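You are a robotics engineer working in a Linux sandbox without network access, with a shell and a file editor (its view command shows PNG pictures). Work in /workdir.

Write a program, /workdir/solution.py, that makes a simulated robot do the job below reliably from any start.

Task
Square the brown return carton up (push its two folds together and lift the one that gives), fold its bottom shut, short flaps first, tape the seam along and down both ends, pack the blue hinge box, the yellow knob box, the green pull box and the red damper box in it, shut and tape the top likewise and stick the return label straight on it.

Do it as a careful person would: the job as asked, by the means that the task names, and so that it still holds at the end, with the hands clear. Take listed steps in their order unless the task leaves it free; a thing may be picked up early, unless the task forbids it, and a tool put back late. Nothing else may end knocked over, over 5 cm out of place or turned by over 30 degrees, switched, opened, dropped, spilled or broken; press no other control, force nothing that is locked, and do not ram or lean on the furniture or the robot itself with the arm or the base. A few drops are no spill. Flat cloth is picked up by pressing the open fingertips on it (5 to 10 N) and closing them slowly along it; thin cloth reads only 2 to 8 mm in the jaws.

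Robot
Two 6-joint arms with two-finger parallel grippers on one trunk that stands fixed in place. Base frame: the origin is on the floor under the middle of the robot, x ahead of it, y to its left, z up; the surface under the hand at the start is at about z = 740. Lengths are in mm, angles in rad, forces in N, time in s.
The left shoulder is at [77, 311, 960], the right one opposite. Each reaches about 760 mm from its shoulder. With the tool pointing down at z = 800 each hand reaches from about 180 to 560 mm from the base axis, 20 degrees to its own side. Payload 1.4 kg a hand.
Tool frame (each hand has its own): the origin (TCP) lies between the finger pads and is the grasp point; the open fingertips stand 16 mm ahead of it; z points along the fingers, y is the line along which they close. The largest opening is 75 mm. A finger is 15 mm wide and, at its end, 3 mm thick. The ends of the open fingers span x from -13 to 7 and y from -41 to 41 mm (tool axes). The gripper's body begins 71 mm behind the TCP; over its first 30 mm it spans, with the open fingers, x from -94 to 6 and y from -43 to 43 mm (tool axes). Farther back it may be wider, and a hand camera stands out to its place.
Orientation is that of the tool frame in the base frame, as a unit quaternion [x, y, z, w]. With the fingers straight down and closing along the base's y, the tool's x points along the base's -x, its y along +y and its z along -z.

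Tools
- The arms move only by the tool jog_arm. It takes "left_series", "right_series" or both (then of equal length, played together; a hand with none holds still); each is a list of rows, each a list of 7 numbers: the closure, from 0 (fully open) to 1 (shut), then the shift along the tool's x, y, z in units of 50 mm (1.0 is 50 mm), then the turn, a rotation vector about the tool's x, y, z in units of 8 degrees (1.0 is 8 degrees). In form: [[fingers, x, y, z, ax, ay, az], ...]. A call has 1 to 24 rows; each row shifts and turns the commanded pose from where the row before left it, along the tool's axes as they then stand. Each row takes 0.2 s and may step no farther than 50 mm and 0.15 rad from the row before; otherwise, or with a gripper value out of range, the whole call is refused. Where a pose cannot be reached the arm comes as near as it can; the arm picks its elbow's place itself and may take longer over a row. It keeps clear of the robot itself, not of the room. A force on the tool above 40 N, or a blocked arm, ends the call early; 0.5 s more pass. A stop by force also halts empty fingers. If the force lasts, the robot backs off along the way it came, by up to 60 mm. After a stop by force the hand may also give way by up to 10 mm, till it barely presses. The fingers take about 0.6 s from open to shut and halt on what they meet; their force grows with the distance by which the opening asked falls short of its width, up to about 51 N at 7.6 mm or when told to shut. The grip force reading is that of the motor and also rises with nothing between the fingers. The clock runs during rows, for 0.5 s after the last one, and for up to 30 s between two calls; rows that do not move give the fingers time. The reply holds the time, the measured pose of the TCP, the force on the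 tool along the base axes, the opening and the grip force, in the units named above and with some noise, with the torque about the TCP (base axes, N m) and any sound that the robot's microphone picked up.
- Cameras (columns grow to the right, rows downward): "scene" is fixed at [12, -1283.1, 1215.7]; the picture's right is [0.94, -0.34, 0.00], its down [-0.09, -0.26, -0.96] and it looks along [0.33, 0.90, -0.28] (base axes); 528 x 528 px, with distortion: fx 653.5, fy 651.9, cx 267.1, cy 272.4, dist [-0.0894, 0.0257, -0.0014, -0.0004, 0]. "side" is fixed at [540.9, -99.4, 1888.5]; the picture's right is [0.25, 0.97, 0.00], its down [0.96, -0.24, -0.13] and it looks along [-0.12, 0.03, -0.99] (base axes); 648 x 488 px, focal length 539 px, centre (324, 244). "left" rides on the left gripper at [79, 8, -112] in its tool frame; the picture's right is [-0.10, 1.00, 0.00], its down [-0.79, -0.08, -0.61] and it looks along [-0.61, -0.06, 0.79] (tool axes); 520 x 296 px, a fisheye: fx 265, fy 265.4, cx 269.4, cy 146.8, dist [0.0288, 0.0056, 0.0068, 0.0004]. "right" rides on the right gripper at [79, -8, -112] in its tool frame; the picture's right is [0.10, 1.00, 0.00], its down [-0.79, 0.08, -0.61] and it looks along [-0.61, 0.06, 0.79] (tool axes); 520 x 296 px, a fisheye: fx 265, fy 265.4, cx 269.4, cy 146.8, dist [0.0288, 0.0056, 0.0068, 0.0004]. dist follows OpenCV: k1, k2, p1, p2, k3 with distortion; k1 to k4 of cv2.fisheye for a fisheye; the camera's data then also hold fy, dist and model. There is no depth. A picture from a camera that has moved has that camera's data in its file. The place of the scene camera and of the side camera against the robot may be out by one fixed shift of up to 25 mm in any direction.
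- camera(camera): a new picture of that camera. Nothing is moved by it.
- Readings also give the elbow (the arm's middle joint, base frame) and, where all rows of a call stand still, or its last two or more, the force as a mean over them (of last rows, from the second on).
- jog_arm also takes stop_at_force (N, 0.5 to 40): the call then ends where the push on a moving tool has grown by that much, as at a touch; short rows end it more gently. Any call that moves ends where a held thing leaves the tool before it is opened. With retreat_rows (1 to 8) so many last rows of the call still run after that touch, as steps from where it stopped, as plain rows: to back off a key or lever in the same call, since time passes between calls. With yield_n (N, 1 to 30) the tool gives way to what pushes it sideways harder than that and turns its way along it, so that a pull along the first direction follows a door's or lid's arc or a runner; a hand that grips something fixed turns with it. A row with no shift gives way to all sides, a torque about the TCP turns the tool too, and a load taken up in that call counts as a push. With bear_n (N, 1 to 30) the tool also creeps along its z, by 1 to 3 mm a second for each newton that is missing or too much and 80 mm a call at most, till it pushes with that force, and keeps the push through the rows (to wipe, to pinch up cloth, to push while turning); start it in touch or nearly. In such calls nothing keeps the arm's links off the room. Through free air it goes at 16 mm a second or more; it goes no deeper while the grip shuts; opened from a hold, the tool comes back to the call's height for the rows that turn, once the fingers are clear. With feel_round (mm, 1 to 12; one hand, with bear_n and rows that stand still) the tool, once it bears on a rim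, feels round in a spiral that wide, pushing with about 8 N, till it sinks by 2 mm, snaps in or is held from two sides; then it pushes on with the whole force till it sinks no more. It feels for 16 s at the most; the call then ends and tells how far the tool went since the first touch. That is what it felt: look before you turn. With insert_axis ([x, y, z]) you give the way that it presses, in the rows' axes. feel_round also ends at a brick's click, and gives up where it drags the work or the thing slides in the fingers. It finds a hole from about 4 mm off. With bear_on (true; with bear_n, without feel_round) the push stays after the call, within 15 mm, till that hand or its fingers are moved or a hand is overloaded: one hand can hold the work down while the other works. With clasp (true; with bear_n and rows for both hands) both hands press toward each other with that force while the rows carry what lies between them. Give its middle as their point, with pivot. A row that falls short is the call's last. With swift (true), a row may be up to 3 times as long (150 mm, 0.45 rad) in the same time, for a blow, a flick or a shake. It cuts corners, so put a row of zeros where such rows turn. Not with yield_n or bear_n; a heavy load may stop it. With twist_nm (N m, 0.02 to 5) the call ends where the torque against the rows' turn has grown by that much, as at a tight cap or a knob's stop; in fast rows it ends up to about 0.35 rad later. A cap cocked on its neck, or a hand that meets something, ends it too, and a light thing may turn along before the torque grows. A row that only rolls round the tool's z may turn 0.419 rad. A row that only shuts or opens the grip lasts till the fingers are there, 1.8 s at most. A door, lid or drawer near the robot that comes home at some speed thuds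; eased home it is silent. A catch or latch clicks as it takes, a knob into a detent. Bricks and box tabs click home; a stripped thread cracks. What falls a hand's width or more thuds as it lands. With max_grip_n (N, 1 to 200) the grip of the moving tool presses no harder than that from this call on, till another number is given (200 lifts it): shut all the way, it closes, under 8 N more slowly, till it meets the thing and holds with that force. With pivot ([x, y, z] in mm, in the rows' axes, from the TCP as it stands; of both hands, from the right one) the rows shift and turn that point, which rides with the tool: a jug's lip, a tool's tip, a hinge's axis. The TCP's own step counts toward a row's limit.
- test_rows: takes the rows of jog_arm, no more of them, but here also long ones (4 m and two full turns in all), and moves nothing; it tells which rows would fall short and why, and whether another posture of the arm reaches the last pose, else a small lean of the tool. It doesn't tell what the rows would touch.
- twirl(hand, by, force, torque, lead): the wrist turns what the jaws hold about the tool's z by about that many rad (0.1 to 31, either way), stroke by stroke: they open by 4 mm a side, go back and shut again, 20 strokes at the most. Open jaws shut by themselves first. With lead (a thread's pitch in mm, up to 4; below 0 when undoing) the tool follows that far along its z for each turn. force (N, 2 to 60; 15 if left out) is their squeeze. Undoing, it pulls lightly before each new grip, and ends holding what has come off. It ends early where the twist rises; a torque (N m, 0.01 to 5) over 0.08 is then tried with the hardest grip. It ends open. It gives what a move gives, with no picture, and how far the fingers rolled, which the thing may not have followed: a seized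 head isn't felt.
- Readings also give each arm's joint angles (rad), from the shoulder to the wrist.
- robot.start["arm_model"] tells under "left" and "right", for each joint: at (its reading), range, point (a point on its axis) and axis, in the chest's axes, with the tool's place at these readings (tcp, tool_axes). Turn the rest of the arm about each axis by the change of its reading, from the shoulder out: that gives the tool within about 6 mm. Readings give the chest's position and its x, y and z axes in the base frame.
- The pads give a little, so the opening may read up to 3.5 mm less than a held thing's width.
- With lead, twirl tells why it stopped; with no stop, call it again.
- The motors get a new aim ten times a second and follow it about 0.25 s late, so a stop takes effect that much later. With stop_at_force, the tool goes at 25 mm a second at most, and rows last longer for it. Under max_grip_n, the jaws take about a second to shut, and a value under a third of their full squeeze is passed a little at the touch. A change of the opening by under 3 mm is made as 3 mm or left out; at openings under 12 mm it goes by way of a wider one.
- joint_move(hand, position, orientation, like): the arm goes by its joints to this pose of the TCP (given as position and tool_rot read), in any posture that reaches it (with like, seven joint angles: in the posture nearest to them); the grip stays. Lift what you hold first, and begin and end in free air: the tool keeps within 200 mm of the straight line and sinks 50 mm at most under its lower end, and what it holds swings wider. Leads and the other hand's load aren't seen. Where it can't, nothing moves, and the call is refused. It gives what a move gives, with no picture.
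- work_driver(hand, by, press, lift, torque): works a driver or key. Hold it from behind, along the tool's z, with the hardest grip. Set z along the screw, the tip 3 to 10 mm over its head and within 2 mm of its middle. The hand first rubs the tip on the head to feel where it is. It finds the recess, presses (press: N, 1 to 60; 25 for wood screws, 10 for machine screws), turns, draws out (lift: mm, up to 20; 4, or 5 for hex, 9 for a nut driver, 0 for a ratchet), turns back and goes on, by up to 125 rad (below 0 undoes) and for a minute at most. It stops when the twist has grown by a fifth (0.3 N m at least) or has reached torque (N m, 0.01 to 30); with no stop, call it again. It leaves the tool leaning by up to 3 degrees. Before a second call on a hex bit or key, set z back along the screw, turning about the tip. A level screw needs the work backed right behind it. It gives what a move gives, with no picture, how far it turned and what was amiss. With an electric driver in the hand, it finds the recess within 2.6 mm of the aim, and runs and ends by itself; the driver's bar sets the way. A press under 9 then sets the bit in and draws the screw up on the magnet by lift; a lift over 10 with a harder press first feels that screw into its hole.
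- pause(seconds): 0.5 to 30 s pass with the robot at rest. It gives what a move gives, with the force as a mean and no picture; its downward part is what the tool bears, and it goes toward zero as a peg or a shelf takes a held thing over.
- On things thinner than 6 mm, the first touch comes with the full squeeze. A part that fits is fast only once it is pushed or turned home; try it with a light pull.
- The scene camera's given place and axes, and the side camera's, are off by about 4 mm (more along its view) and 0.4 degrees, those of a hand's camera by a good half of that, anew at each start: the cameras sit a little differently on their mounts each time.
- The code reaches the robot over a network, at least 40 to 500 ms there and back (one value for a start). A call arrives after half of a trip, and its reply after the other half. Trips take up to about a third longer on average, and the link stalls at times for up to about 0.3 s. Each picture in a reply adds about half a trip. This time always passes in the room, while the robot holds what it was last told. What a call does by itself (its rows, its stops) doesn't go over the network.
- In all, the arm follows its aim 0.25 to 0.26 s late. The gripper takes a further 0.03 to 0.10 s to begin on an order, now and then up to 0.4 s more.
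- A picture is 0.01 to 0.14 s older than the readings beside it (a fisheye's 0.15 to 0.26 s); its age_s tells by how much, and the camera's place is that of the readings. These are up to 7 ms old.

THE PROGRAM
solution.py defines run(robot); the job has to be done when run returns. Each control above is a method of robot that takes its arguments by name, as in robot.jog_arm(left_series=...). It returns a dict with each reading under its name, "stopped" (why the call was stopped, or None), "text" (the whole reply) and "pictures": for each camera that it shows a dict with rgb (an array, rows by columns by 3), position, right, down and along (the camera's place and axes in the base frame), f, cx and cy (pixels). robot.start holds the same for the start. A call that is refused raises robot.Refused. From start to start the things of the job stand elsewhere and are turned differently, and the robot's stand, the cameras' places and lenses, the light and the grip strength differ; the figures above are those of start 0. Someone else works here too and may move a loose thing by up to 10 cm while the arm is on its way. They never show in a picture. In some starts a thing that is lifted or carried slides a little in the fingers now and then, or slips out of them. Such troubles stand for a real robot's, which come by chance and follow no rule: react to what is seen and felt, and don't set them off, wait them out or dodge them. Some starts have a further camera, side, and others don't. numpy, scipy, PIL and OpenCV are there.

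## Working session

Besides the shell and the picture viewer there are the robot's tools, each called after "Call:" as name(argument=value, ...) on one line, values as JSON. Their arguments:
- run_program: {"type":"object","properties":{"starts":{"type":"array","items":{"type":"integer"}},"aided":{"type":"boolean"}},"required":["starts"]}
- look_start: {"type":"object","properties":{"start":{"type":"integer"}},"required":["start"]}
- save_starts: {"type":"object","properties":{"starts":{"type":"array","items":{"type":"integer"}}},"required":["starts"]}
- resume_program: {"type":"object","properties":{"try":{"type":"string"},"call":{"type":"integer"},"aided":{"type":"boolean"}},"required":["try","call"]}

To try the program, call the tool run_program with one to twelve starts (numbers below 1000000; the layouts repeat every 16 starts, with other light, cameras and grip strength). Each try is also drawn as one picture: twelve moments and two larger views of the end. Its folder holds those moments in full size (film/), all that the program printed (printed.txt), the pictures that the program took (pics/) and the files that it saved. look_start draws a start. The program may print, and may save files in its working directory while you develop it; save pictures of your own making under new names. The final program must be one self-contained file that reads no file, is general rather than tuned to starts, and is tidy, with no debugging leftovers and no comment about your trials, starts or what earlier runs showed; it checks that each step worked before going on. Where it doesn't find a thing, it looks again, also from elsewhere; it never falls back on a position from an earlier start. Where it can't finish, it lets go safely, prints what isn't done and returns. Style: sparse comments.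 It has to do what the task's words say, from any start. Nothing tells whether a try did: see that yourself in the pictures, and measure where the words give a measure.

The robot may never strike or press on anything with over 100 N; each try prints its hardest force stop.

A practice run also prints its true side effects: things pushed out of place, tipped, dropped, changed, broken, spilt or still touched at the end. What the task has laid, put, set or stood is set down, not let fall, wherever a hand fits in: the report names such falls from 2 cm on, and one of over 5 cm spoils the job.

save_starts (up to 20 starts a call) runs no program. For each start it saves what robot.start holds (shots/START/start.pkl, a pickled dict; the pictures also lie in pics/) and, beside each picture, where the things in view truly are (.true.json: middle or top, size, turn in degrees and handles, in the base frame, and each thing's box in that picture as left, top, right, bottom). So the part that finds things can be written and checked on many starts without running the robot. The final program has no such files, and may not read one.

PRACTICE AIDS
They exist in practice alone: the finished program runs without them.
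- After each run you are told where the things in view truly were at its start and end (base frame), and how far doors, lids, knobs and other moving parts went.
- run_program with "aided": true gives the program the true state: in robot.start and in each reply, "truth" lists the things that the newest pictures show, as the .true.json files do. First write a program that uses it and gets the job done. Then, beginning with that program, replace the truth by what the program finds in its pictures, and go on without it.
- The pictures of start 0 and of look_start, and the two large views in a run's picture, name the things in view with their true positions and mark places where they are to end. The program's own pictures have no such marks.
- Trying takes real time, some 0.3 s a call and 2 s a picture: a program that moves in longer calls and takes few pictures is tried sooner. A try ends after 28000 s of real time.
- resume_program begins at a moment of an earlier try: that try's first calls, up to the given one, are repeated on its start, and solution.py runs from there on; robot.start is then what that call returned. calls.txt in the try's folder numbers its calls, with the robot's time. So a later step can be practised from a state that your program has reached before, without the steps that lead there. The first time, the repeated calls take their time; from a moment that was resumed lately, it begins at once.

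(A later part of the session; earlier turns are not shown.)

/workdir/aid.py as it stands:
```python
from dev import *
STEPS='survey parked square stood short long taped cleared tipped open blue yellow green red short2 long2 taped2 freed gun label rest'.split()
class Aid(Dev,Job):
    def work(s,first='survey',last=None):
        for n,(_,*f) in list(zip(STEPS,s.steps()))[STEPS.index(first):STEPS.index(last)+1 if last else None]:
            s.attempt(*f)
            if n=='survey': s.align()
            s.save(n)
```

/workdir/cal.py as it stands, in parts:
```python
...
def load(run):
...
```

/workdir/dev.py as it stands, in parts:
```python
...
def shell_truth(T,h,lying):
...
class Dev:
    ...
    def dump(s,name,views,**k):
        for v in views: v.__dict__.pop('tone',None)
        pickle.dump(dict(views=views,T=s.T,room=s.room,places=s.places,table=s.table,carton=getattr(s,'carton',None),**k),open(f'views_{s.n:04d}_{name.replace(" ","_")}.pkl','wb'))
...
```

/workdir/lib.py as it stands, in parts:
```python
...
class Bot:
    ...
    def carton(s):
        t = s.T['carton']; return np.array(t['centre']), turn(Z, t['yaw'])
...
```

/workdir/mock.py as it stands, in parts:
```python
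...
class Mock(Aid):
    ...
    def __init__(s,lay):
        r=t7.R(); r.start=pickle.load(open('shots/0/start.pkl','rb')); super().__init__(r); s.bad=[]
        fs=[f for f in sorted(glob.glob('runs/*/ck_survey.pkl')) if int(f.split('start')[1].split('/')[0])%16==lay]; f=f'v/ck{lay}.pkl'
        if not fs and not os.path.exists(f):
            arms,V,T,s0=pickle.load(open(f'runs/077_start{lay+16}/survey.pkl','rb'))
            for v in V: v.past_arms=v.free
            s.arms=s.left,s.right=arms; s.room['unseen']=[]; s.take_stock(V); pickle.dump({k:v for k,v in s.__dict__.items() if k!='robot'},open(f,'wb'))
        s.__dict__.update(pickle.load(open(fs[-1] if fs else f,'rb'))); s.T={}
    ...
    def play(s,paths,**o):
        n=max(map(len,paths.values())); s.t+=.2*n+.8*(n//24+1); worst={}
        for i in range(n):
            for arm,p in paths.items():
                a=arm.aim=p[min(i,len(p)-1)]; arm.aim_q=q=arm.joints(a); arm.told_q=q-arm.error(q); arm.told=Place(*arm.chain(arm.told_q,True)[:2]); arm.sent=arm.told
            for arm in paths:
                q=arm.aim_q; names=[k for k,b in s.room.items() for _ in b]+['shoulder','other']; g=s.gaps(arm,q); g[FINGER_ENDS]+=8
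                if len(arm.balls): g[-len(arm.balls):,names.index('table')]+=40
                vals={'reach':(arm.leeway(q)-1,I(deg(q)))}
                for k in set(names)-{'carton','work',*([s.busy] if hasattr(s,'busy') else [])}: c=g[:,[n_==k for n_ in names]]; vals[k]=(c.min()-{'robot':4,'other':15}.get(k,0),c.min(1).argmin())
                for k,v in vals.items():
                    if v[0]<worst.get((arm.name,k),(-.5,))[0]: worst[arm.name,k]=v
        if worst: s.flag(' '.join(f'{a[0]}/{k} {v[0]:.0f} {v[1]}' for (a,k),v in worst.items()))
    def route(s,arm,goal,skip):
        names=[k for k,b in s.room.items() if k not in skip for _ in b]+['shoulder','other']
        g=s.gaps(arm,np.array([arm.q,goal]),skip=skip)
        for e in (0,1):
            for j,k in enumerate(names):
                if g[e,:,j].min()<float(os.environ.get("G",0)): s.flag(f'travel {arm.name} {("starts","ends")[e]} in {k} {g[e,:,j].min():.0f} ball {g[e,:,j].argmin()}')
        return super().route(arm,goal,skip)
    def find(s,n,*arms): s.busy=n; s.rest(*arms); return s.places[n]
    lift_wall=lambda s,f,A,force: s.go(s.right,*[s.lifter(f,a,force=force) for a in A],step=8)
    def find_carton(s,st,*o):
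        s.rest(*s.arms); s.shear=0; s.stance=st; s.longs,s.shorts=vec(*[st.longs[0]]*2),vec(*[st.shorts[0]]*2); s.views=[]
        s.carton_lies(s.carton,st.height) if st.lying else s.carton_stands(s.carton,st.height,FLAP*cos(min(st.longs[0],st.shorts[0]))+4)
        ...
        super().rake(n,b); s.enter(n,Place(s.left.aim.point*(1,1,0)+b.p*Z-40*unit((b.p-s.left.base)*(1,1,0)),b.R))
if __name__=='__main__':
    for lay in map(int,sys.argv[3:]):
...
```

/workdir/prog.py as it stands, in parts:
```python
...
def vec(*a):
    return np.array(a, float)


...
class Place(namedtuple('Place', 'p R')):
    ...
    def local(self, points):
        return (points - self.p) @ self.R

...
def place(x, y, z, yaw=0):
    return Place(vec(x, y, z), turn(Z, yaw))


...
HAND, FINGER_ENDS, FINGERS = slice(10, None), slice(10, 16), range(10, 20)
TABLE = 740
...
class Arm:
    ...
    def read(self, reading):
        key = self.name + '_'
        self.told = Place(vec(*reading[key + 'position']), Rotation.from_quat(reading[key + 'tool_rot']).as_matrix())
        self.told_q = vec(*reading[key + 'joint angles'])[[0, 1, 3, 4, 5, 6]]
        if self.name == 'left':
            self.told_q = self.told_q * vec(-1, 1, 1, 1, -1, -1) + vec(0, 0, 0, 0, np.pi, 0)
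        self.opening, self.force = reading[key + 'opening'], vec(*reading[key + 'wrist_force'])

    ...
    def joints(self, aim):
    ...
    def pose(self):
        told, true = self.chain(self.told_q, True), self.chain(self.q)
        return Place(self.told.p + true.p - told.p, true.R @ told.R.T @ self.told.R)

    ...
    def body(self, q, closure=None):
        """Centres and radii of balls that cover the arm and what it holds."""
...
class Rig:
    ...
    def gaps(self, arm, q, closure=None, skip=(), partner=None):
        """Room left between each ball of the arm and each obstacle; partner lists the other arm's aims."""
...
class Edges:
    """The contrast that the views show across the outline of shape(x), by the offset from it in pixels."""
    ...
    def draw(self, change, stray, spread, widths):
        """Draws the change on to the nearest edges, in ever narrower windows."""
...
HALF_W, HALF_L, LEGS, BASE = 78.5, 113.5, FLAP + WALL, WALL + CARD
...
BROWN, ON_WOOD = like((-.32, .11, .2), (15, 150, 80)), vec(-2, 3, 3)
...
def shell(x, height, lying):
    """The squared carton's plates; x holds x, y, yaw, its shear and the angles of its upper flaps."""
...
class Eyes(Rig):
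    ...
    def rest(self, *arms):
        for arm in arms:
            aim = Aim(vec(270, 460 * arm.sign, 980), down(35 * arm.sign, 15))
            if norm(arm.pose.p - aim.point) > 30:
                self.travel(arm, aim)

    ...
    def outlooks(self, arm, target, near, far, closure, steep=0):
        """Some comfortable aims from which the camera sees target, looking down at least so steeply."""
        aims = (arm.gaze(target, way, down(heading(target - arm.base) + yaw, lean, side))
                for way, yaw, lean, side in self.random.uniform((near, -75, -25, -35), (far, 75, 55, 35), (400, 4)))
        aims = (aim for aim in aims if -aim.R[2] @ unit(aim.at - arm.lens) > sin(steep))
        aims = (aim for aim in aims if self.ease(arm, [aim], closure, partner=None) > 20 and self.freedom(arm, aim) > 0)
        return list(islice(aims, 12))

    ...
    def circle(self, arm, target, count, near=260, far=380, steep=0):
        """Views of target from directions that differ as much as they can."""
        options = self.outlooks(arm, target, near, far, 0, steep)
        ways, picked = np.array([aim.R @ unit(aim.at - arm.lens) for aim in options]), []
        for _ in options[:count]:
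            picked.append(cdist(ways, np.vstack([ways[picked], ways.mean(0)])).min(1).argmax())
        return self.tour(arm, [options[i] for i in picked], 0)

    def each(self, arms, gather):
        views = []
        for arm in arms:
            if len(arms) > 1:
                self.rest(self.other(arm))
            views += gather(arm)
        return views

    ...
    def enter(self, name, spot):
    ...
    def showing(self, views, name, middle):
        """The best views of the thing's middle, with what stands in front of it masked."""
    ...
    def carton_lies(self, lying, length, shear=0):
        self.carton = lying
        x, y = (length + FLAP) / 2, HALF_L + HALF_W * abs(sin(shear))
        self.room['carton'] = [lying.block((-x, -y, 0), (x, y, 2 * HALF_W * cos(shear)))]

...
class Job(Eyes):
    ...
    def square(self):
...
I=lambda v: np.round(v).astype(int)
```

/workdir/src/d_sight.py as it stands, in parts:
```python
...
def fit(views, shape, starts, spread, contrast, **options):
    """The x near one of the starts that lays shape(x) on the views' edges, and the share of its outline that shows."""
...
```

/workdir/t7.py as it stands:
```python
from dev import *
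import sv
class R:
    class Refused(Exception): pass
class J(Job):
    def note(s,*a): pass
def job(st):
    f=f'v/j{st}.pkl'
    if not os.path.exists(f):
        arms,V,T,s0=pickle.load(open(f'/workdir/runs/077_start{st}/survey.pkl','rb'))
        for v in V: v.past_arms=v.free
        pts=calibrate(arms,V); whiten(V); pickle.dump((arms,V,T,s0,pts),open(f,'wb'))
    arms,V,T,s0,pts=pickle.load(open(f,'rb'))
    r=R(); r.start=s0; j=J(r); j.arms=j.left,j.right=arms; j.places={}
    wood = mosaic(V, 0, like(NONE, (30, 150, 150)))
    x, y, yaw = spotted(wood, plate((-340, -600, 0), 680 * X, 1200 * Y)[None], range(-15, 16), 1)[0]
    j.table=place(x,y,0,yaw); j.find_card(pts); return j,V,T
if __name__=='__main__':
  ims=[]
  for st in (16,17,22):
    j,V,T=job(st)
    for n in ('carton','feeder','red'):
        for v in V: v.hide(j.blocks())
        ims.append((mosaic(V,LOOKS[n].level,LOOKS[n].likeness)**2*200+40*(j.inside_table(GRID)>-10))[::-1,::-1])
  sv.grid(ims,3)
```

View /workdir/v/a.png

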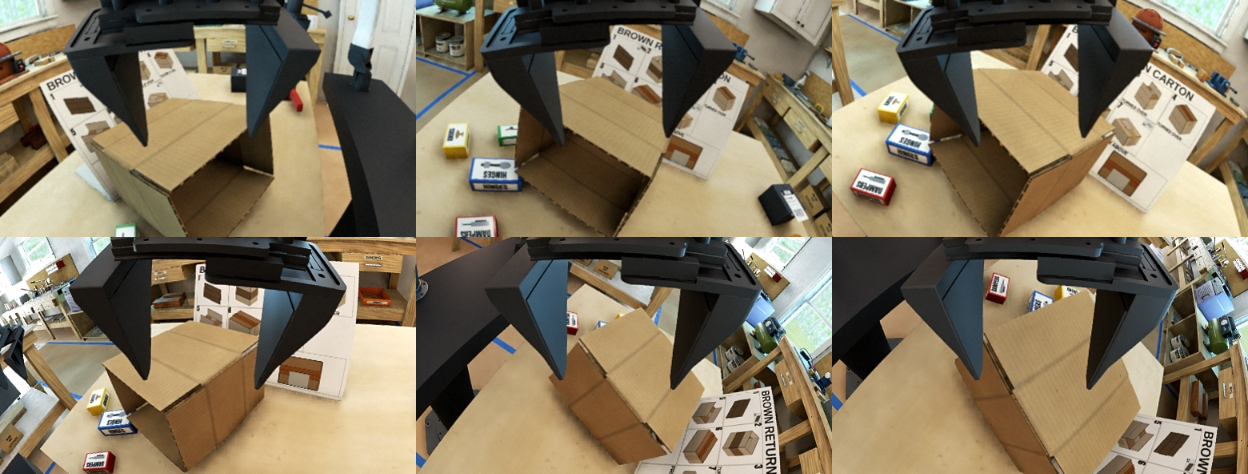

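```bash
cd /workdir && cat > t47.py <<'E'
from mock import *
class M(Mock):
    def __init__(s,f):
        r=t7.R(); r.start=pickle.load(open('shots/0/start.pkl','rb')); Aid.__init__(s,r); s.bad=[]
        s.__dict__.update(pickle.load(open(f,'rb'))); s.T={}
class N(M):
    def lay_ready(s):
        f=place(*s.where[:2],TABLE,s.where[2]); s.enter('carton',f); return f,0
    def find_carton(s,*st):
        s.carton_lies(s.carton,LEGS)
        for arm in s.arms:
            for cl in (None,0):
                names=[k for k,b in s.room.items() for _ in b]+['shoulder','other']
                g=s.gaps(arm,arm.q[None],cl)[0][:,names.index('carton')]
                print(arm.name,cl,I(arm.pose.p),'min',I(np.sort(g)[:5]),np.argsort(g)[:5])
        s.rest(s.right)
        mid=s.carton(0,0,80)
        for k in range(4):
            opts=s.outlooks(s.left,mid,370,480,0,40)
            s.left.closure=0
            for a in opts[:3]:
                path=Job.route(s,s.left,s.left.joints(a),())
                q=np.vstack([np.linspace(a_,b_,15) for a_,b_ in zip(path,path[1:])])
                g=s.gaps(s.left,q)[:,:,names.index('carton')]
                i=np.unravel_index(g.argmin(),g.shape); c=s.left.body(q[i[0]])[0][i[1]]
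                j=g[:,HAND].min(1)
                print(len(path),I(j[::2][:15]),i[1],I(s.carton.local(c)))
if __name__=='__main__':
    m=N('runs/133_start106/ck_parked.pkl'); m.where=(454,84,-98); m.square()
E
python3 t47.py
```

```text
left None [306 111 778] min [14 18 18 22 23] [11 13 10 12 15]
left 0 [306 111 778] min [-15  -8   3  18  19] [11 13 15 19 17]
right None [331 -62 947] min [64 66 70 72 82] [11 10 13 12 15]
right 0 [331 -62 947] min [64 66 70 72 82] [11 10 13 12 15]
3 [-15 -16 -17 -17 -17 -17 -16 -15 -15 -10   0  14  42  75 106] 11 [-115   10   80]
3 [-15 -14 -12  -9  -5   0   6  14   1  26  27  49  79 108 139] 11 [-117   12   50]
3 [-15 -14 -12  -9  -5   0   6  14   9   9  23  41  61  83 105] 11 [-117   12   50]
4 [-15 -12  -8  -4   0   5   9  14  10   3  -2  -7 -11   2  19] 11 [-117   12   50]
3 [-15 -14 -12  -9  -5   0   6  14   8   2  13  26  42  59  78] 11 [-117   12   50]
3 [-15 -14 -12  -9  -5   0   6  14   7  -1  10  26  46  73 105] 11 [-117   12   50]
3 [-15 -12  -8  -4   0   5   9  14   9   7   9  16  27  51  85] 11 [-117   12   50]
3 [-15 -14 -12  -9  -5   0   6  14   7   7  23  41  60  81 106] 11 [-117   12   50]
3 [-15 -14 -12  -9  -5   0   6  14   7  27  53  69  95 127 160] 11 [-117   12   50]
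3 [-15 -14 -12  -9  -5   0   6  14   8   9  26  45  56  70  86] 11 [-117   12   50]
3 [-15 -14 -12  -9  -5   0   6  14   9   9  24  45  69  95 124] 11 [-117   12   50]
3 [-15 -14 -12  -9  -5   0   6  14   7  12  33  44  53  70  93] 11 [-117   12   50]
```

```bash
cd /workdir && cat mm; nproc; time G=3 ./mm parked rest 10 3 6 | cut -c1-140
```

```text
#!/bin/bash
# mm first last layouts...
export OMP_NUM_THREADS=1 OPENBLAS_NUM_THREADS=1; a=$1; b=$2; shift 2; cd /workdir
echo $@ | tr ' ' '\n' | xargs -P2 -I{} sh -c "timeout 280 python3 mock.py $a $b {} > v/m{} 2>&1"; for l in $@; do cat v/m$l; done | sed 's/  */ /g; s/\[ /[/g'
2
layout 10
layout 3
layout 6
real	0m17.536s
user	0m25.538s
sys	0m0.113s
```

```bash
cd /workdir && python3 - <<'E'
s=open('mock.py').read()
s=s.replace("def find(s,n,*arms): s.busy=n; s.rest(*arms); return s.places[n]","def find(s,n,*arms): s.busy=n; s.each(arms,lambda arm:s.circle(arm,s.places[n].p,2)); return s.places[n]")
s=s.replace("        s.rest(*s.arms); s.shear=0;","        s.each(s.arms,lambda arm:s.circle(arm,s.carton(0,0,80),2,370,480,40)); s.shear=0;")
open('mock.py','w').write(s)
E
time G=5 ./mm parked rest 10 3 6 0 13 | cut -c1-140
```

```text
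layout 10
 tour:945 travel left starts in table 5 ball 10
 tour:945 travel left starts in carton -15 ball 11
layout 3
 tour:945 travel left starts in table 5 ball 10
 tour:945 travel left starts in carton -15 ball 11
layout 6
 tour:945 travel left starts in carton -15 ball 11
 lay_box:1936 travel left starts in carton 5 ball 34
layout 0
 tour:945 travel left starts in carton -15 ball 11
layout 13
 tour:945 travel left starts in table 5 ball 10
 tour:945 travel left starts in carton -15 ball 11
 each:973 travel right starts in carton 4 ball 11
real	0m47.420s
user	1m25.512s
sys	0m0.320s
```

```bash
cd /workdir && cat src/i_tape.py src/j_pack.py
```

```text
    # the tape gun

    def gun_ease(self, grip, *guns):
        return self.ease(self.right, [grip.on(gun).by(z * Z) for gun in guns for z in (0, 90)], .2, ['gun'], tips=False)

    def seize_gun(self, aim, force=200):
        right = self.right
        self.go(right, aim, step=15)
        self.settle(right)
        self.grip(right, 1, force)
        self.st('gun', right)
        if abs(right.opening - 22) > 5:
            raise Miss('the gun was missed')
        del self.room['gun']

    def overturn_gun(self, gun):
        """Lets the upturned gun swing loosely from its tail and lays it down on its other side."""
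        right, angles = self.right, (0, *range(2, 83, 8), 90)

        def arc(spot, to_nose, low, high, drag):
            return [right.tipped(Aim(spot(153 - 283 * cos(a) + drag * a, -17, 283 * sin(a) + 22 * cos(a) - 29 + 28 * (a == 90)),
                                     down(spot.yaw + 180 * to_nose, np.interp(a, (0, 82), (low, high)))), a / 8) for a in angles]

        def ease(aims):
            return min(self.ease(right, aims, .2, ['gun'], tips=False), self.freedom(right, aims[0]) + 10)

        options = [(to_nose, low, high + 20 * (not to_nose), drag)
                   for to_nose, low, high, drag in product((True, False), range(-10, 51, 10), (0, 10, 20), (-.3, -1.5))]
        to_nose, _, high, _ = option = choose(options, lambda option: ease(arc(gun, *option)), 10, -5, 'to lift the gun')
        up, lean = arc(gun, *option), high + (20 if to_nose else -20)
        below, blocks = -up[-1].R[2], self.blocks('gun') + self.room['robot']

        def rate(option):
            aims = arc(option[0], not to_nose, option[1], lean, .3)
            nose = aims[-1].point + aims[-1].R @ below * 250
            return min(ease(aims), self.inside_table(nose) - 25, *[distance(nose, block) - 45 for block in blocks])

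        spots = [place(x, y, GUN_HEIGHT, yaw) for x, y, yaw in product(range(280, 640, 30), range(-550, -200, 30), range(0, 360, 15))]
        spots = [spot for spot in sorted(spots, key=lambda spot: norm(spot.p - self.gun_park.p)) if self.gun_room(spot) > 10]
        spot, low = choose(product(spots, (0, 20)), rate, 15, -10, 'to turn the gun over')
        back = arc(spot, not to_nose, low, lean, .3)[::-1]
        self.note('overturn', option, I(spot.p), spot.yaw, low)

        def lay():
            self.travel(right, back[0], pace=.4)
            self.st('across', right); self.tell('red tape gun')
            self.grip(right, 1, 15)
            right.hold(GUN_WEIGHT - .5)
            self.go(right, *back[1:], step=10)
            self.st('back', right); self.tell('red tape gun')
            right.hold()
            self.grip(right, .2)
            self.go(right, back[-1].by(80 * Z), step=25)
            self.enter('gun', spot)

        self.travel(right, up[0].by(80 * Z), .2)
        self.seize_gun(up[0], 15)
        right.hold(GUN_WEIGHT - .5)
        self.put_back = lay
        self.go(right, *up[1:], step=12)
        self.grip(right, 1)
        self.st('up', right); self.tell('red tape gun')
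        right.hold(GUN_WEIGHT, 125 * below, [(*way * below, 55) for way in (100, 170, 235)])
        lay()

    def lift_gun(self, grip, gun):
        right, aim = self.right, grip.on(gun)
        self.travel(right, aim.by(80 * Z), .2)
        self.check_stayed('gun', right)
        self.seize_gun(aim)
        hub = self.hub()
        right.hold(*grip.load)
        self.put_back = partial(self.lay_gun, grip, gun)
        self.go(right, aim.by(90 * Z), step=12)
        return hub

    def take_gun(self, grip):
        """Lifts the gun; one that has come to lie awkwardly is first laid as it should."""
        for _ in range(3):
            gun = self.find('gun', self.right)
            if np.linalg.det(gun.R) < 0:
                self.overturn_gun(gun)
            elif self.gun_ease(grip, gun) > -12:
                return self.lift_gun(grip, gun)
            else:
                other = choose([GunGrip(-66, lean, to_nose) for lean in range(0, 51, 10) for to_nose in (False, True)],
                               lambda other: self.gun_ease(other, gun, self.gun_park), 12, -12, 'to take the gun')
                self.lift_gun(other, gun)
                self.lay_gun(other, self.gun_park)
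        raise Trouble('the gun does not come to lie as it should')

    def hub(self):
        """Where the right camera sees the red hub of the held gun."""
        tone = self.look(self.right).tone[:100]
        return tone[..., 1] - tone[..., 2] > .4

    def lay_gun(self, grip, gun):
        right = self.right
        aim = grip.on(gun)
        self.travel(right, aim.by(90 * Z), pace=.7)
        self.go(right, aim.by(12 * Z), step=20)
        self.go(right, aim.by(-2 * Z), step=4)
        right.hold()
        self.go(right, aim)
        self.grip(right, .2)
        self.go(right, aim.by(80 * Z), step=25)
        self.enter('gun', gun)

    def move_gun(self, gun):
        def work():
            self.take_gun(self.carry_grip)
            self.lay_gun(self.carry_grip, gun)
        self.handle(self.right, 'gun', work)

    def gun_room(self, gun, keep=()):
        """How freely the gun would lie there."""
        balls = gun(GUN_BALLS[:, :3])
        return min(min((distance(balls, b) - GUN_BALLS[:, 3]).min() for b in [*self.blocks('gun'), *keep]),
                   (self.inside_table(balls) + (30, 20, 10, 0, -10, -40, 0, 30, 60, 60)).min())

    def park_gun(self):
        """Lays the gun down turned, clear of the work, so that it can be taken with the camera toward its nose."""
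        right = self.right
        self.gun_home = self.gun_home or self.places['gun']
        self.carry_grip = grip = choose([GunGrip(-66, lean, False) for lean in (10, 20, 30)],
                                        lambda g: self.gun_ease(g, self.gun_home), 12, -10, 'to take the gun')
        self.tape_spot = choose(TAPE_SPOTS, lambda spot: distance(spot(0, -END - 20, 60), self.room['feeder'][0]), 45, 0, 'to tape')
        keep = [self.tape_spot.block((-105, -135, 0), (150, 260, 200))]

        def rate(gun):
            room = self.gun_room(gun, keep)
            aims = [g.on(gun).by(z * Z) for g in (grip, TAPING) for z in (0, 90)]
            return room - 100 if room < 0 else min(room, self.ease(right, aims, .2, ['gun', 'table']))

        spots = sorted(product(range(200, 560, 10), range(-640, -200, 20), (*range(-140, -20, 10), *range(40, 130, 10))),
                       key=lambda s: norm(vec(*s) - (330, -400, -80)))
        self.gun_park = choose((place(x, y, GUN_HEIGHT, yaw) for x, y, yaw in spots), rate, 18, 2, 'to lay the gun aside')
        self.note('park', self.gun_park.p, self.gun_park.yaw)
        self.move_gun(self.gun_park)

    def roll(self, top, *rows, hold=None):
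        """Rolls through rows of y, z, steepness, facing and force; the left hand may hold against it. Tells where it ends."""
        paths = {self.right: [TAPING.rolling(top, *row) for row in ramp(*rows, step=(9, 7, 3, 30, 2.5))]}
        if hold:
            paths[self.left] = [hold.push(hold.force - .5 * aim.force) for aim in paths[self.right]]
        self.follow(paths, free=True)
        self.note('roller', I(top.local(self.right.pose(TAPING.roller))), I(rows[-1]), self.right.pull, self.left.pull)
        return top.local(self.right.pose(TAPING.roller))

    def stand_for_tape(self, height):
        """At the left end the right arm is at full stretch and close to the trunk, so the carton's place matters."""
        def rate(spot, yaws=(-1.5, 1.5)):
            tops = [place(*spot(0, 0, height + CARD), spot.yaw + yaw) for yaw in yaws]
            return self.ease(self.right, [TAPING.rolling(top, END + 5, z, 5) for top in tops for z in (0, -LEG)], 1, ['carton'])

        spots = [place(*(self.tape_spot.p + (x, y, 0)), self.tape_spot.yaw + yaw)
                 for y, x, yaw in product((0, -8), (4, 10, 16, 22), (1, 2, 3))]
        goal = choose(spots, rate, 9, -np.inf, 'to tape')
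        self.note('tape spot', I(goal.p), goal.yaw, round(rate(goal)), round(rate(self.carton, [0])))
        self.stand_at(goal, height, 1.3, lambda spot: rate(spot, [0]) > min(rate(goal), 9) - 4)

    def start_tape(self, height):
        """Takes the gun and holds the flaps shut."""
        left, right = self.arms
        self.stand_for_tape(height)
        rim = self.rim(height)

        def raise_gun():
            hub = self.take_gun(TAPING)
            self.travel(right, TAPING.rolling(rim, -220, 200 - height, 70), pace=.7)
            change = (hub ^ self.hub()).sum() / (hub.sum() + 1)
            self.note('hub', hub.sum(), round(change, 2))
            if change > .2:
                self.put_back()
                raise Miss('the gun slid in the fingers')

        self.handle(right, 'gun', raise_gun)

        def flatten(z, force=0):
            return Aim(rim(0, 10, z), rim.R @ down(-90, 45), vec(4, 0, 16), -force * Z)

        self.travel(left, flatten(80), .25)
        self.go(left, flatten(40), flatten(25, 8), step=8)
        left.closure = .5
        self.go(left, flatten(CARD, 14), flatten(CARD, 18), step=6)
        self.st('flattened', left); self.tell('red tape gun')
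        if self.miss(left)[2] < -14:
            self.go(left, flatten(CARD), flatten(80), step=10)
            self.put_back()
            self.fold_long(height)
            raise Trouble('the flaps do not go down')
        self.carton_stands(self.carton, height, CARD)
        top = Place(rim(0, 0, CARD), rim.R)
        self.travel(right, TAPING.rolling(top, -END - 25, -LEG + 30, 80), pace=.7)
        return top

    def first_leg(self, top):
        """Rolls up the right end and hops round the corner in one stroke, since the arm is at its softest there."""
        right, y = self.right, 23 - HALF_L
        self.roll(top, (-END - 25, -LEG + 30, 80, -90, 0), (-END - 10, -LEG, 80, -90, 0), (-END - 3, -LEG, 80, -90, 0))
        stroke = [TAPING.rolling(top, *row) for row in ramp(
            (-END, -LEG, 80, -90, 0), (-END, -LEG, 80, -90, 6.5), (-END, -17, 80, -90, 6.5), (-END, -6, 80, -90, 1),
            (-END, 18, 80, -90, 0), (y, 18, 78, 0, 0), (y, 12, 78, 0, 6), step=(12, 8.5, 3, 90, 2.2))]
        self.play({right: [aim.push(aim.force + right.pull) for aim in stroke]})
        self.note('stroke', len(stroke), I(top.local(right.pose(TAPING.roller)))); self.tell()
        if self.roll(top, (y, 12, 78, 0, 6), (y, 12, 78, 0, 9))[2] < -8:
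            raise Trouble('the roller slipped off the corner')
        self.roll(top, (y, 12, 78, 0, 9), (-70, 12, 70, 0, 12))

    def tape_seam(self, top):
        left = self.left
        self.go(left, left.aim.push(NONE), left.aim.push(NONE).by(top.R @ vec(0, 60, 40)))
        self.travel(left, ALOFT, 1)
        self.roll(top, (-70, 12, 70, 0, 12), (20, 12, 55, 0, 11), (HALF_L - 8, 12, 30, 0, 10), (HALF_L - 5, 12, 28, 0, 0),
                  (END, 14, 20, 45, 0), (END + 5, 0, 15, 90, 0))

    def end_tape(self, top):
        """Tapes down the left end while the left hand holds the carton, and cuts."""
        left, right = self.arms

        def way(steep):
            return [TAPING.rolling(top, END, z, steep) for z in (-20, -LEG)]

        low = choose(range(0, 26, 5), lambda steep: self.ease(right, way(steep), skip=['carton']), 3, -8, 'to end the tape')
        self.roll(top, (END + 5, 0, 15, 90, 0), (END + 5, -20, low, 90, 0))
        holds = [Aim(top(18, y, 0), down(yaw, 32, -12), vec(3, 2, 16)) for y, yaw in product((10, -10), (-20, -5))]
        hold = choose(holds, lambda a: self.ease(left, [a, a.by(30 * Z)], 1, ['carton'], way(low)), 35, 10, 'to hold the carton')
        self.note('hold', top.local(hold.point), I(hold.R[:, 2] * 100))
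        self.travel(left, hold.by(35 * Z))
        self.go(left, hold.by(3 * Z), step=12)
        self.follow({left: [hold.push(-force * Z) for force in (3, 7, 11, 11)]}, free=True)
        self.st('hold', left); self.tell('red tape gun'); self.call('camera', camera='scene')
        self.roll(top, (END + 5, -20, low, 90, 0), (END, -20, low, 90, 1), (END, -22, low, 90, 7),
                  (END, -LEG, low, 90, 7), (END, -LEG, low, 90, 0), hold=hold.push(-11 * Z))
        self.st('hold', left); self.tell('red tape gun'); self.call('camera', camera='scene')
        self.go(left, hold, hold.by(35 * Z))
        self.travel(left, ALOFT)

    def cut_tape(self, top):
        self.go(self.right, TAPING.rolling(top, END + 6, -LEG, 30), TAPING.rolling(top, END + 25, -LEG + 10, 55),
                TAPING.rolling(top, END + 90, 30, 55), step=15, swing=5)

    def tape(self, height):
        top = self.start_tape(height)
        self.first_leg(top)
        self.tape_seam(top)
        self.end_tape(top)
        self.cut_tape(top)
        self.handle(self.right, 'gun', lambda: 'gun' in self.room or self.lay_gun(TAPING, self.gun_park))
        self.find_carton(Stance(height, *SHUT))

    def return_gun(self):
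        if (distance(self.gun_home(GUN_BALLS[:, :3]), self.room['carton'][0]) - GUN_BALLS[:, 3]).min() < 0:
            raise Trouble('the carton stands in the gun\'s place')
        self.move_gun(self.gun_home)

    def gun_is_back(self):
        gun, home = self.find('gun', self.right), self.gun_home
        return norm(gun.p - home.p) < 22 and np.diag(home.R.T @ gun.R).min() > cos(15)

    # packing

    def box_grips(self, name, box):
        """Ways to grip the box across its width, the plainest first, each as the tool's place in the box's frame."""
        length, width, height = BOXES[name]
        options = sorted(product((0, 10, 20, 30, 40, 48, -10, -20), (0, -8, 8), (0, .5)), key=lambda option: np.abs(option) @ (1, 4, 15))
        for (lean, side, off), flip in product(options, (0, 180)):
            R = turn(Z, flip)
            tip = R @ vec(-off * (length / 2 - 18), 0, max(height / 2 - 20, 9 + abs(side) / 2 - height / 2))
            yield Aim(box(tip), box.R @ R @ down(0, lean, side), TIP), max(1 - (width + 24) / OPENING, 0), lean == side == off == 0

    def box_room(self, name, box, *skip):
        """How freely the box would lie there."""
        length, width, _ = BOXES[name]
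        spine = box(np.outer((-1, 0, 1), X) * (length - width + 10) / 2)
        return min(self.inside_table(spine).min(), *[distance(spine, b).min() for b in self.blocks(name, *skip)]) - width / 2

    def take_box(self, name, box, aim, closure):
        """Grips and lifts the box; tells where it sits in the hand."""
        left, size = self.left, BOXES[name]
        self.travel(left, aim.by(45 * Z).back(10), closure)
        seen = self.check_stayed(name, left)
        box, aim = seen, aim.carried(box, seen)
        self.go(left, aim.by(16 * Z).back(14), step=15)
        self.settle(left)
        self.st('over', left)
        self.go(left, aim, step=10)
        self.st('down', left)
        if norm(self.miss(left)) > 22:
            raise Miss(f'the fingers do not get round the {name} box')
        self.grip(left, 1, 14)
        self.st('box', left)
        if abs(left.opening - size[1]) > 12:
            raise Miss(f'the {name} box was missed')
        hand = left.pose
        held = Place(hand.local(box.p), hand.R.T @ box.R)
        self.carry_box(size, held)
        self.put_back = partial(self.lay_box, name, box, aim)
        del self.room[name]
        self.go(left, aim.by(45 * Z), step=12)
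        return held

    def carry_box(self, size, held):
        balls = [(*held(x, 0, 0), size[1] / 2) for x in np.linspace(-1, 1, 4) * (size[0] - size[1] + 10) / 2]
        self.left.hold(1.2, held.p, balls)

    def release_box(self, size):
        self.left.hold()
        self.grip(self.left, max(1 - (size[1] + 8) / OPENING, 0))

    def lay_box(self, name, box, aim):
        left = self.left
        self.travel(left, aim.by(40 * Z), pace=.7)
        self.go(left, aim.by(-1 * Z), step=8)
        self.release_box(BOXES[name])
        self.go(left, aim.by(45 * Z).back(10), step=15)
        self.enter(name, box)

    def handy_spot(self, name, box, aim, closure):
        """A free place where the hand can take the box from straight above, and the aim that lays it there."""
        left, size = self.left, BOXES[name]
        tool = Place(box.local(aim.point), box.R.T @ aim.R)

        def grip_at(spot):
            return Aim(spot(tool.p), spot.R @ tool.R, TIP)

        def rate(spot):
            aims = [grip_at(spot), Aim(spot(0, 0, size[2] / 2 - 20), down(heading(-grip_at(spot).R[:, 0])), TIP)]
            room = self.box_room(name, spot) - 12
            return room - 100 if room < 0 else min(room, self.ease(left, aims, closure, [name, 'table']), self.freedom(left, *aims))

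        ahead = 180 * (tool.R[0, 0] > 0)
        spots = [Place(left.base * (1, 1, 0) + turn(Z, a) @ vec(r, 0, box.p[2]), turn(Z, a + ahead))
                 for r, a in product(range(280, 470, 20), range(-40, 80, 5))]
        spot = choose(sorted(spots, key=lambda s: norm(s.p - box.p)), rate, 15, 0, f'to set the {name} box down')
        return spot, grip_at(spot)

    def rake(self, name, box):
        """Hooks the fingertips over the box's far edge and draws it nearer."""
        left, size = self.left, BOXES[name]
        bearing = heading(box.p - left.base)
        slant = wrap(box.yaw + 90 - bearing, 180)
        across, toward = turn(Z, bearing + slant) @ X, turn(Z, bearing + slant / 2) @ -X

        def stroke(way, lean, part):
            hook = Aim(box.p + across * (size[1] / 2 + 14) + Z * (size[2] / 2 - 14 / np.tan(rad(lean))),
                       down(bearing + part * slant, lean), vec(7, 0, 16))
            drawn = hook.by(toward * way)._replace(R=down(bearing + part * slant, max(lean - way / 5, 45)))
            return [hook.by(25 * Z + 25 * toward), hook.by(12 * Z), hook.push(-2 * Z), drawn.push(-2 * Z), drawn.by(40 * Z)]

        def rate(option):
            room = self.box_room(name, Place(box.p + toward * option[0], box.R), 'work')
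            aims = stroke(*option)
            return min(room + 5, self.ease(left, aims, .6, [name, 'work'], tips=False), self.freedom(left, *aims) + 6)

        option = choose(product((100, 70, 40), (45, 50, 55, 60, 64), (1, .5, 0)), rate, 3, -np.inf, f'to draw the {name} box nearer')
        if rate(option) < -6:
            return self.clear_lane(name)
        aims = stroke(*option)
        self.note('rake', round(norm(aims[3].point - aims[2].point)), I(aims[0].R[:, 2] * 100))
        self.travel(left, aims[0], .6)
        self.go(left, aims[1], step=10)
        self.settle(left)
        self.go(left, *aims[2:], step=9)

    def clear_lane(self, name):
        """Moves the other boxes out from between this one and the shoulder."""
        box, before = self.places[name], self.room.get('work', [])
        if len(before) > 1:
            raise Trouble(f'the {name} box is hemmed in')
        lane = place(*box.p[:2], TABLE, heading(box.p - self.left.base)).block((-130, -70, 0), (50, 70, 1))
        self.room['work'] = [*before, lane]
        try:
            for other in set(BOXES) - self.packed - {name}:
                if self.in_the_way(other):
                    self.handle(self.left, other, lambda: self.get_ready(other))
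        finally:
            self.room['work'] = before

    def put_in(self, name):
        left, size, slot, spot = self.left, BOXES[name], SLOTS[name], self.carton
        box, grip, closure = self.get_ready(name)
        held = self.take_box(name, box, grip, closure)
        R = spot.R @ turn(Y, -slot[3]) @ turn(X, 1) @ turn(Z, -90 if held.R[0, 0] < 0 else 90) @ held.R.T

        def over(z):
            return left.tipped(Aim(spot(*slot[:2], z + size[2] / 2), R, held.p), np.interp(z, (100, 215), (0, 15 - slot[3] / 2)))

        self.travel(left, over(BASE + FLAP + 35), pace=.7)
        slide = self.box_slide(name, held, self.look(left))
        if abs(slide) > 15:
            self.carry_box(size, held._replace(p=held(slide, 0, 0)))
            self.lay_box(name, *self.handy_spot(name, box, grip.by(-slide * box.R @ X), closure))
            raise Miss(f'the {name} box has slid in the fingers')
        try:
            self.go(left, over(BASE + FLAP - 20), step=15)
            self.settle(left)
            self.go(left, over(120), over(slot[2] + 25), step=14)
            self.settle(left)
            self.go(left, over(slot[2] + 1), step=6)
            if self.miss(left)[2] < -36:
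                self.go(left, over(120), over(BASE + FLAP + 35), step=20)
                raise Trouble(f'the {name} box does not go down')
        except Miss:
            self.note('MISS over the carton')
            self.resync(left)
        self.st('in', left); self.tell(name)
        set_down = abs(left.opening - size[1]) < 12
        self.release_box(size)
        self.packed |= {name}
        self.go(left, over(120), step=20)
        inside = set_down or self.box_inside(name, self.look(left))
        self.go(left, over(BASE + FLAP + 35), step=20)
        self.tell(name)
        if not inside:
            self.packed -= {name}
            raise Miss(f'the {name} box is not in the carton')

    def box_grip(self, name, box):
        left = self.left
        for aim, closure, plain in self.box_grips(name, box):
            aims = aim, aim.by(45 * Z)
            if left.reach(*aims) > 2 and min(self.freedom(left, *aims), self.ease(left, [aim], closure, [name, 'table', 'work'])) > 0:
                return aim, closure, plain
        return None

    def get_ready(self, name):
        """Turns and moves the box until it is out of the way and can be taken from above; gives that grip."""
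        for _ in range(7):
            box = self.find(name, self.left)
            grip = self.box_grip(name, box)
            self.note(name, I(box.p), round(box.yaw), grip and (I(grip[0].R[:, 2] * 100), grip[2]))
            if grip is None:
                self.rake(name, box)
            elif grip[2] and not self.in_the_way(name):
                return box, grip[0], grip[1]
            else:
                handy = self.handy_spot(name, box, *grip[:2])
                self.take_box(name, box, *grip[:2])
                self.lay_box(name, *handy)
        raise Trouble(f'the {name} box cannot be got hold of')

    def in_the_way(self, name):
        length, width, _ = BOXES[name]
        spine = self.places[name](np.outer((-1, 0, 1), X) * (length - width + 10) / 2)
        return any(distance(spine, block).min() < width / 2 + 10 for block in self.room.get('work', ()))

    def make_room(self, block, every=False):
        """Takes the boxes out of block, the nearest first."""
        self.rest(self.right)
        self.room['work'] = [block]
        try:
            for name in sorted(BOXES, key=lambda name: norm(self.places[name].p - self.left.base)):
                if every or self.in_the_way(name):
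                    self.handle(self.left, name, lambda: self.get_ready(name))
        finally:
            del self.room['work']

    def pack(self, name):
        self.stand_at(PACK_SPOT, BASE, 1.6)
        self.rest(self.right)
        if name not in self.packed:
            self.handle(self.left, name, lambda: self.put_in(name))
        self.find_carton(Stance(BASE))
```

```bash
cd /workdir && sed -n '/^def outline/,$p' src/d_sight.py | head -150; grep -n "^def \|^class " src/d_sight.py; cat t10.py | head -30
```

```text
10:class View:
75:def match(views):
96:def calibrate(arms, views):
143:def plate(corner, u, v):
147:def solid(low, high):
153:def depth(eye, rays, plates):
163:class Edges:
206:def fit(views, shape, starts, spread, contrast, **options):
231:def mosaic(views, z, likeness):
242:def whiten(views):
256:def spotted(chart, plates, yaws):
from t8 import *
import sv
def views(run,pat,i=-1):
    d=pickle.load(open(sorted(glob.glob(f'/workdir/runs/{run}*/views_*{pat}.pkl'))[i],'rb')); return d
def fromdump(d):
    r=t7.R(); r.start=pickle.load(open('shots/0/start.pkl','rb')); b=Aid(r); b.say=lambda *a:print(*a)
    for k in ('T','room','places','table','carton'): setattr(b,k,d[k])
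    return b
if __name__=='__main__':
    d=views('080_start24','survey'); b=fromdump(d); V=d['views']; print(b.T['label feeder']['centre'],b.T['label feeder']['yaw'],b.table.p,b.table.yaw, b.inside_table(b.T['label feeder']['centre']))
    for v in V: v.hide(b.blocks('feeder'))
    L=LOOKS['feeder']; m=mosaic(V,L.level,L.likeness)
    for v in V: v.hide([])
    rgb=np.dstack([mosaic(V,70,lambda t,i=i:np.exp((t@np.linalg.inv(TONES))[...,i])*150) for i in range(3)])
    sv.grid([rgb[::-1,::-1],(m*200+40*(b.inside_table(GRID)>-20))[::-1,::-1]],2,1.3)
```

```bash
cd /workdir && sed -n 143,232p src/d_sight.py; cat > t48.py <<'E'
from dev import *
import t7
from aid import Aid
def fromdump(d):
    r=t7.R(); r.start=pickle.load(open('shots/0/start.pkl','rb')); b=Aid(r); b.say=lambda *a:print(*a)
    for k in ('T','room','places','table','carton'): setattr(b,k,d[k])
    return b
if __name__=='__main__':
  ims=[]
  for f in ('0285','0315'):
    d=pickle.load(open(f'runs/133_start111/views_{f}_rim.pkl','rb')); b=fromdump(d); V=b.showing(d['views'],'carton',b.carton(0,0,LEGS-40))
    for st in ([*d['x']],[*d['x'][:4],0,90,0,90],[*d['x'][:4],0,60,0,60]):
        x,q=fit(V,lambda x: shell(x,LEGS,False),[st],(30,30,9,4,8,8,8,8),ON_WOOD,creases=.6); print(f,I(x),round(q,2),len(V))
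    ims+=[cv2.resize(v.rgb[::-1,::-1,::-1].copy(),None,fx=.7,fy=.7) for v in d['views']]
  cv2.imwrite('v/a.png',np.vstack([np.hstack(ims[i:i+3]) for i in range(0,12,3)]))
E
python3 t48.py; grep -h "shell" runs/1[123]*/log.txt | awk -F'err' '{print $2}' | tr -d '[]' | awk '{m=0; for(i=5;i<=8;i++){a=$i<0?-$i:$i; if(a>m)m=a}; if(NF>=9){n++; if(m>25)k++}} END{print n,k}'
```

```text
def plate(corner, u, v):
    return vec(*corner) + vec(NONE, u, v)


def solid(low, high):
    size = np.diag(np.subtract(high, low))
    return np.array([plate(corner, way * size[i - 1], way * size[i - 2]) for corner, way in ((low, 1), (high, -1))
                     for i in range(3)])


def depth(eye, rays, plates):
    """How far each ray runs until it meets a plate."""
    u, v = plates[:, 1] - plates[:, 0], plates[:, 2] - plates[:, 0]
    into = np.linalg.inv(np.stack([u, v, np.cross(u, v)], 1))
    start, way = (eye - plates[:, 0])[:, None] @ into, rays @ into
    run = -start[..., 2] / (way[..., 2] + 1e-18)
    inside = (np.abs(start + run[..., None] * way - .5)[..., :2].max(-1) <= .5) & (run > 0)
    return np.where(inside, run, np.inf).min(0)


class Edges:
    """The contrast that the views show across the outline of shape(x), by the offset from it in pixels."""

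    def __init__(self, views, shape, x, contrast, offsets, creases=0):
        plates = shape(x)
        points = (RIMS @ np.array([plates] + [shape(x + .1 * d) for d in np.eye(len(x))])).reshape(len(x) + 1, -1, 3)
        along = np.repeat(SIDES @ plates, len(STEPS), 1).reshape(-1, 3)
        found = [(0 * offsets[None], 0 * x[None], vec(.3), [True])]
        for view in views:
            eye, pixels = view.eye.p, view.project(points)
            normal = unit(view.project(points[0] + .01 * along) - pixels[0])[:, ::-1] * (1, -1)
            before, after = (depth(eye, view.rays(pixels[0] + side * normal), plates) for side in (-1, 1))
            sign, way = np.isfinite(before) * 1. - np.isfinite(after), norm(points[0] - eye, axis=1)
            inner = (sign == 0) & (np.minimum(before, after) > way - 8) & (creases > 0)
            use = ((sign != 0) | inner) & view.sample(view.free, pixels[:1])[1][0]
            if not use.any():
                continue
            (a, a_seen), (b, b_seen) = (view.sample(view.tone, pixels[0, use, None] + (offsets[:, None] + side)
                                                    * normal[use, None]) for side in (-1, 1))
            outline = np.tanh(np.maximum(sign[use, None] * ((a - b) @ contrast), 0))
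            crease = creases * np.tanh(5 * np.abs(a - b)[..., 0])
            found.append((np.where(inner[use, None], crease, outline) * a_seen * b_seen,
                          (10 * (pixels[1:] - pixels[0]) * normal).sum(-1).T[use],
                          np.minimum(norm(along[use], axis=1) / way[use], .25), sign[use] != 0))
        self.offsets = offsets
        self.strength, self.slope, self.weight, self.outer = map(np.concatenate, zip(*found))

    def scores(self, changes, blur):
        smooth = cv2.blur(self.strength, (blur, 1))
        at = np.interp(changes @ self.slope.T, self.offsets, np.arange(len(self.offsets))).round().astype(int)
        return smooth[np.arange(len(smooth)), at] @ self.weight / self.weight.sum()

    def draw(self, change, stray, spread, widths):
        """Draws the change on to the nearest edges, in ever narrower windows."""
        for width in widths:
            off = self.offsets - (self.slope @ change)[:, None]
            pull = self.strength ** 2 * np.exp(-.5 * (off / width) ** 2)
            weighed = self.slope.T * (8 * self.weight * pull.max(1) / width)
            change = change + np.linalg.solve(weighed @ self.slope + np.diag(spread ** -2.), weighed @ (
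                (pull * off).sum(1) / (pull.sum(1) + 1e-9)) - (stray + change) / spread ** 2)
        return change


def fit(views, shape, starts, spread, contrast, **options):
    """The x near one of the starts that lays shape(x) on the views' edges, and the share of its outline that shows."""
    spread = vec(*spread)
    grid = vec(*product(*[np.linspace(-s, s, n) for s, n in zip(spread, (13, 13, 9))]))
    grid = np.pad(grid, ((0, 0), (0, len(spread) - 3)))

    def rough(start):
        scores = Edges(views, shape, start, contrast, np.arange(-50., 51), **options).scores(grid, 5)
        return scores.max(), start + grid[scores.argmax()]

    def fine(x):
        mean = x
        for widths in ((5, 5, 4, 4, 3, 3), (3, 2.5, 2, 2, 2, 2), (2, 1.5, 1.5, 1.5, 1.5, 1.5)):
            edges = Edges(views, shape, x, contrast, np.arange(-12, 12.1, .5), **options)
            x = x + edges.draw(0 * x, x - mean, spread, widths)
        edges = Edges(views, shape, x, contrast, vec(-1, 0, 1), **options)
        return np.average(edges.strength.max(1), weights=edges.weight * edges.outer), x

    best = sorted((rough(vec(*start)) for start in starts), key=lambda found: -found[0])[:3]
    return max((fine(x) for _, x in best), key=lambda found: found[0])[::-1]


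GRID = np.stack(np.mgrid[60:1100:4, -860:860:4, :1], -1)[:, :, 0].astype(float)


def mosaic(views, z, likeness):
    """A map of likeness(tone) at height z over the table."""
0285 [435 -82   5  -1   3  12   1  97] 0.69 6
0285 [435 -82   5  -1   3  97   1  97] 0.68 6
0285 [435 -82   5  -1   3  64   1  62] 0.68 6
0315 [435 -81   5   0   1  58   2   5] 0.73 6
0315 [435 -81   5   0   1  98   2  98] 0.7 6
0315 [435 -81   5   0   1  56   2  54] 0.74 6
428 29
```

View /workdir/v/a.png

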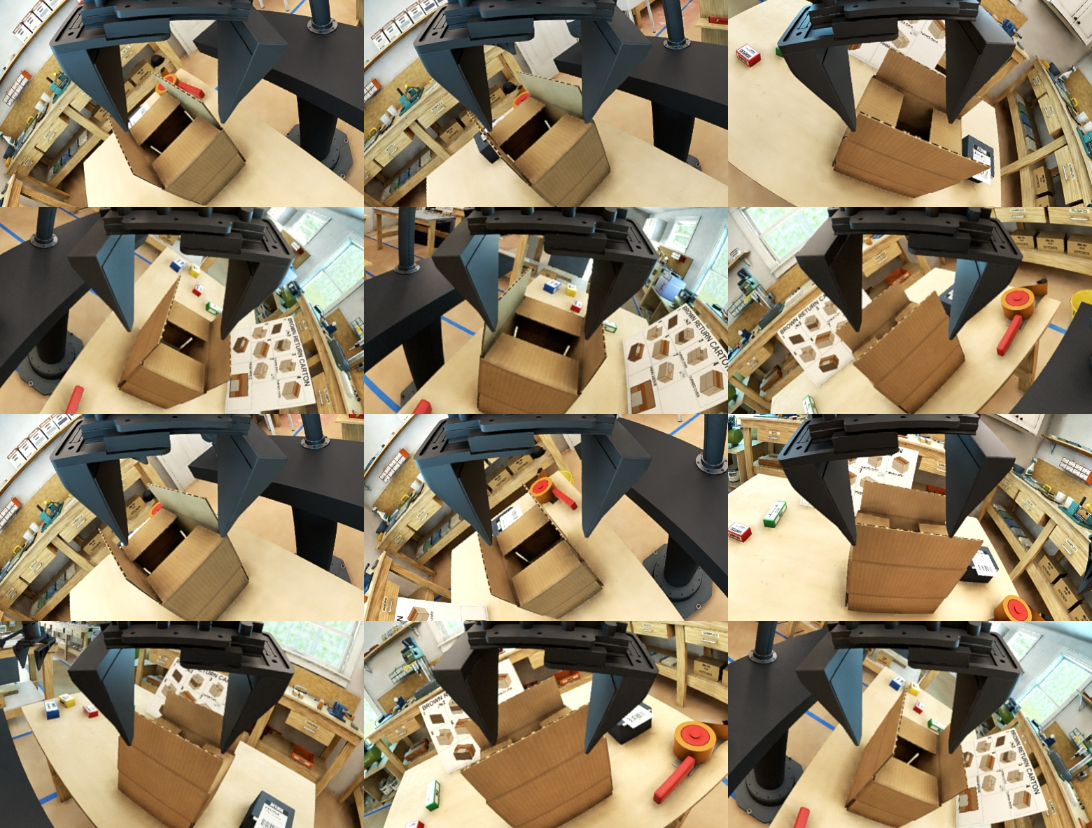

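```bash
cd /workdir && cat > t49.py <<'E'
from t48 import *
def fine(views,shape,x,spread):
    spread=vec(*spread); mean=x
    for widths in ((5, 5, 4, 4, 3, 3), (3, 2.5, 2, 2, 2, 2), (2, 1.5, 1.5, 1.5, 1.5, 1.5)):
        edges = Edges(views, shape, x, ON_WOOD, np.arange(-12, 12.1, .5), creases=.6)
        x = x + edges.draw(0 * x, x - mean, spread, widths)
    e = Edges(views, shape, x, ON_WOOD, vec(-1, 0, 1), creases=.6); s=e.strength.max(1)
    return x,[np.average(s, weights=e.weight * e.outer),np.average(s,weights=e.weight),(s-.2)@e.weight,(s-.3)@e.weight,(s-.4)@e.weight,e.weight.sum()]
fs=[f for f in sorted(glob.glob('runs/1[0-3]*/views_*_rim.pkl')) if int(f[5:8])>=107]
part=int(sys.argv[1]); out=[]
for f in fs[part::2]:
    d=pickle.load(open(f,'rb'))
    if 'back wall' not in d['T'] or 'shorts' not in d: continue
    h=d['height']; tr=shell_truth(d['T'],h,False)
    if len(d['shorts'])==3: C=[(0,a,0,b) for a in (90,60,0) for b in (90,60,0)]; kind='short'
    elif len(d['longs'])==3: C=[(a,90,b,90) for a in (52,33,0) for b in (52,33,0)]; kind='long'
    elif np.abs(tr[4:]).max()<8 and len(out)%4==0: C=[(0,a,0,b) for a in (90,60,0) for b in (90,60,0)]; kind='none'
    else: continue
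    b=fromdump(d); V=b.showing(d['views'],'carton',b.carton(0,0,h-40))
    out.append((f,kind,tr,d['x'],[fine(V,lambda x:shell(x,h,False),np.r_[d['x'][:4],c],(30,30,9,4,8,8,8,8)) for c in C]))
pickle.dump(out,open(f'v/o{part}.pkl','wb')); print(len(out))
E
export OMP_NUM_THREADS=1 OPENBLAS_NUM_THREADS=1; time (timeout 550 python3 t49.py 0 & timeout 550 python3 t49.py 1; wait)
```

```text
86
86
real	0m38.661s
user	1m11.186s
sys	0m3.596s
```

```bash
cd /workdir && python3 - <<'E'
import pickle,numpy as np
O=pickle.load(open('v/o0.pkl','rb'))+pickle.load(open('v/o1.pkl','rb'))
for kind in ('short','long','none'):
    S=[o for o in O if o[1]==kind]; idx=[4,6] if kind=='long' else [5,7]
    print(kind,len(S),'now wrong',sum(np.abs(o[3]-o[2])[idx].max()>13 for o in S))
    for k in range(5):
        err=[np.abs(max(o[4],key=lambda c:c[1][k])[0]-o[2])[idx].max() for o in S]
        mg=[max([c[1][k] for c in o[4] if np.abs(c[0]-o[2])[idx].max()<13] or [0])-max([c[1][k] for c in o[4] if np.abs(c[0]-o[2])[idx].max()>13] or [0]) for o in S]
        print('  crit',k,'wrong',sum(e>13 for e in err),sum(e>45 for e in err),np.round(np.sort(mg)[:6],3),round(np.median(mg),3))
E
```

```text
short 67 now wrong 49
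  crit 0 wrong 56 2 [-0.044 -0.041 -0.041 -0.037 -0.036 -0.036] -0.009
  crit 1 wrong 2 2 [-0.007 -0.001  0.002  0.002  0.003  0.003] 0.011
  crit 2 wrong 6 6 [-1.852 -1.138 -0.747 -0.576 -0.433 -0.055] 1.253
  crit 3 wrong 5 5 [-1.125 -0.866 -0.747 -0.16  -0.143  0.426] 1.518
  crit 4 wrong 3 3 [-0.986 -0.398 -0.356  0.112  0.251  0.291] 1.714
long 77 now wrong 1
  crit 0 wrong 2 0 [-0.019 -0.001  0.001  0.002  0.003  0.004] 0.035
  crit 1 wrong 0 0 [0.005 0.025 0.027 0.028 0.031 0.032] 0.054
  crit 2 wrong 0 0 [1.117 3.866 3.943 3.959 4.068 4.092] 6.434
  crit 3 wrong 0 0 [1.012 4.179 4.333 4.374 4.385 4.455] 7.121
  crit 4 wrong 0 0 [0.907 4.297 4.32  4.5   4.596 4.801] 7.74
none 28 now wrong 0
  crit 0 wrong 0 0 [0.003 0.005 0.008 0.009 0.011 0.012] 0.021
  crit 1 wrong 0 0 [0.027 0.028 0.029 0.029 0.03  0.03 ] 0.035
  crit 2 wrong 0 0 [4.953 4.971 5.137 5.913 6.675 6.791] 7.403
  crit 3 wrong 0 0 [4.955 5.062 5.21  6.058 6.289 6.564] 7.06
  crit 4 wrong 0 0 [4.938 5.172 5.284 5.902 6.124 6.166] 6.946
```

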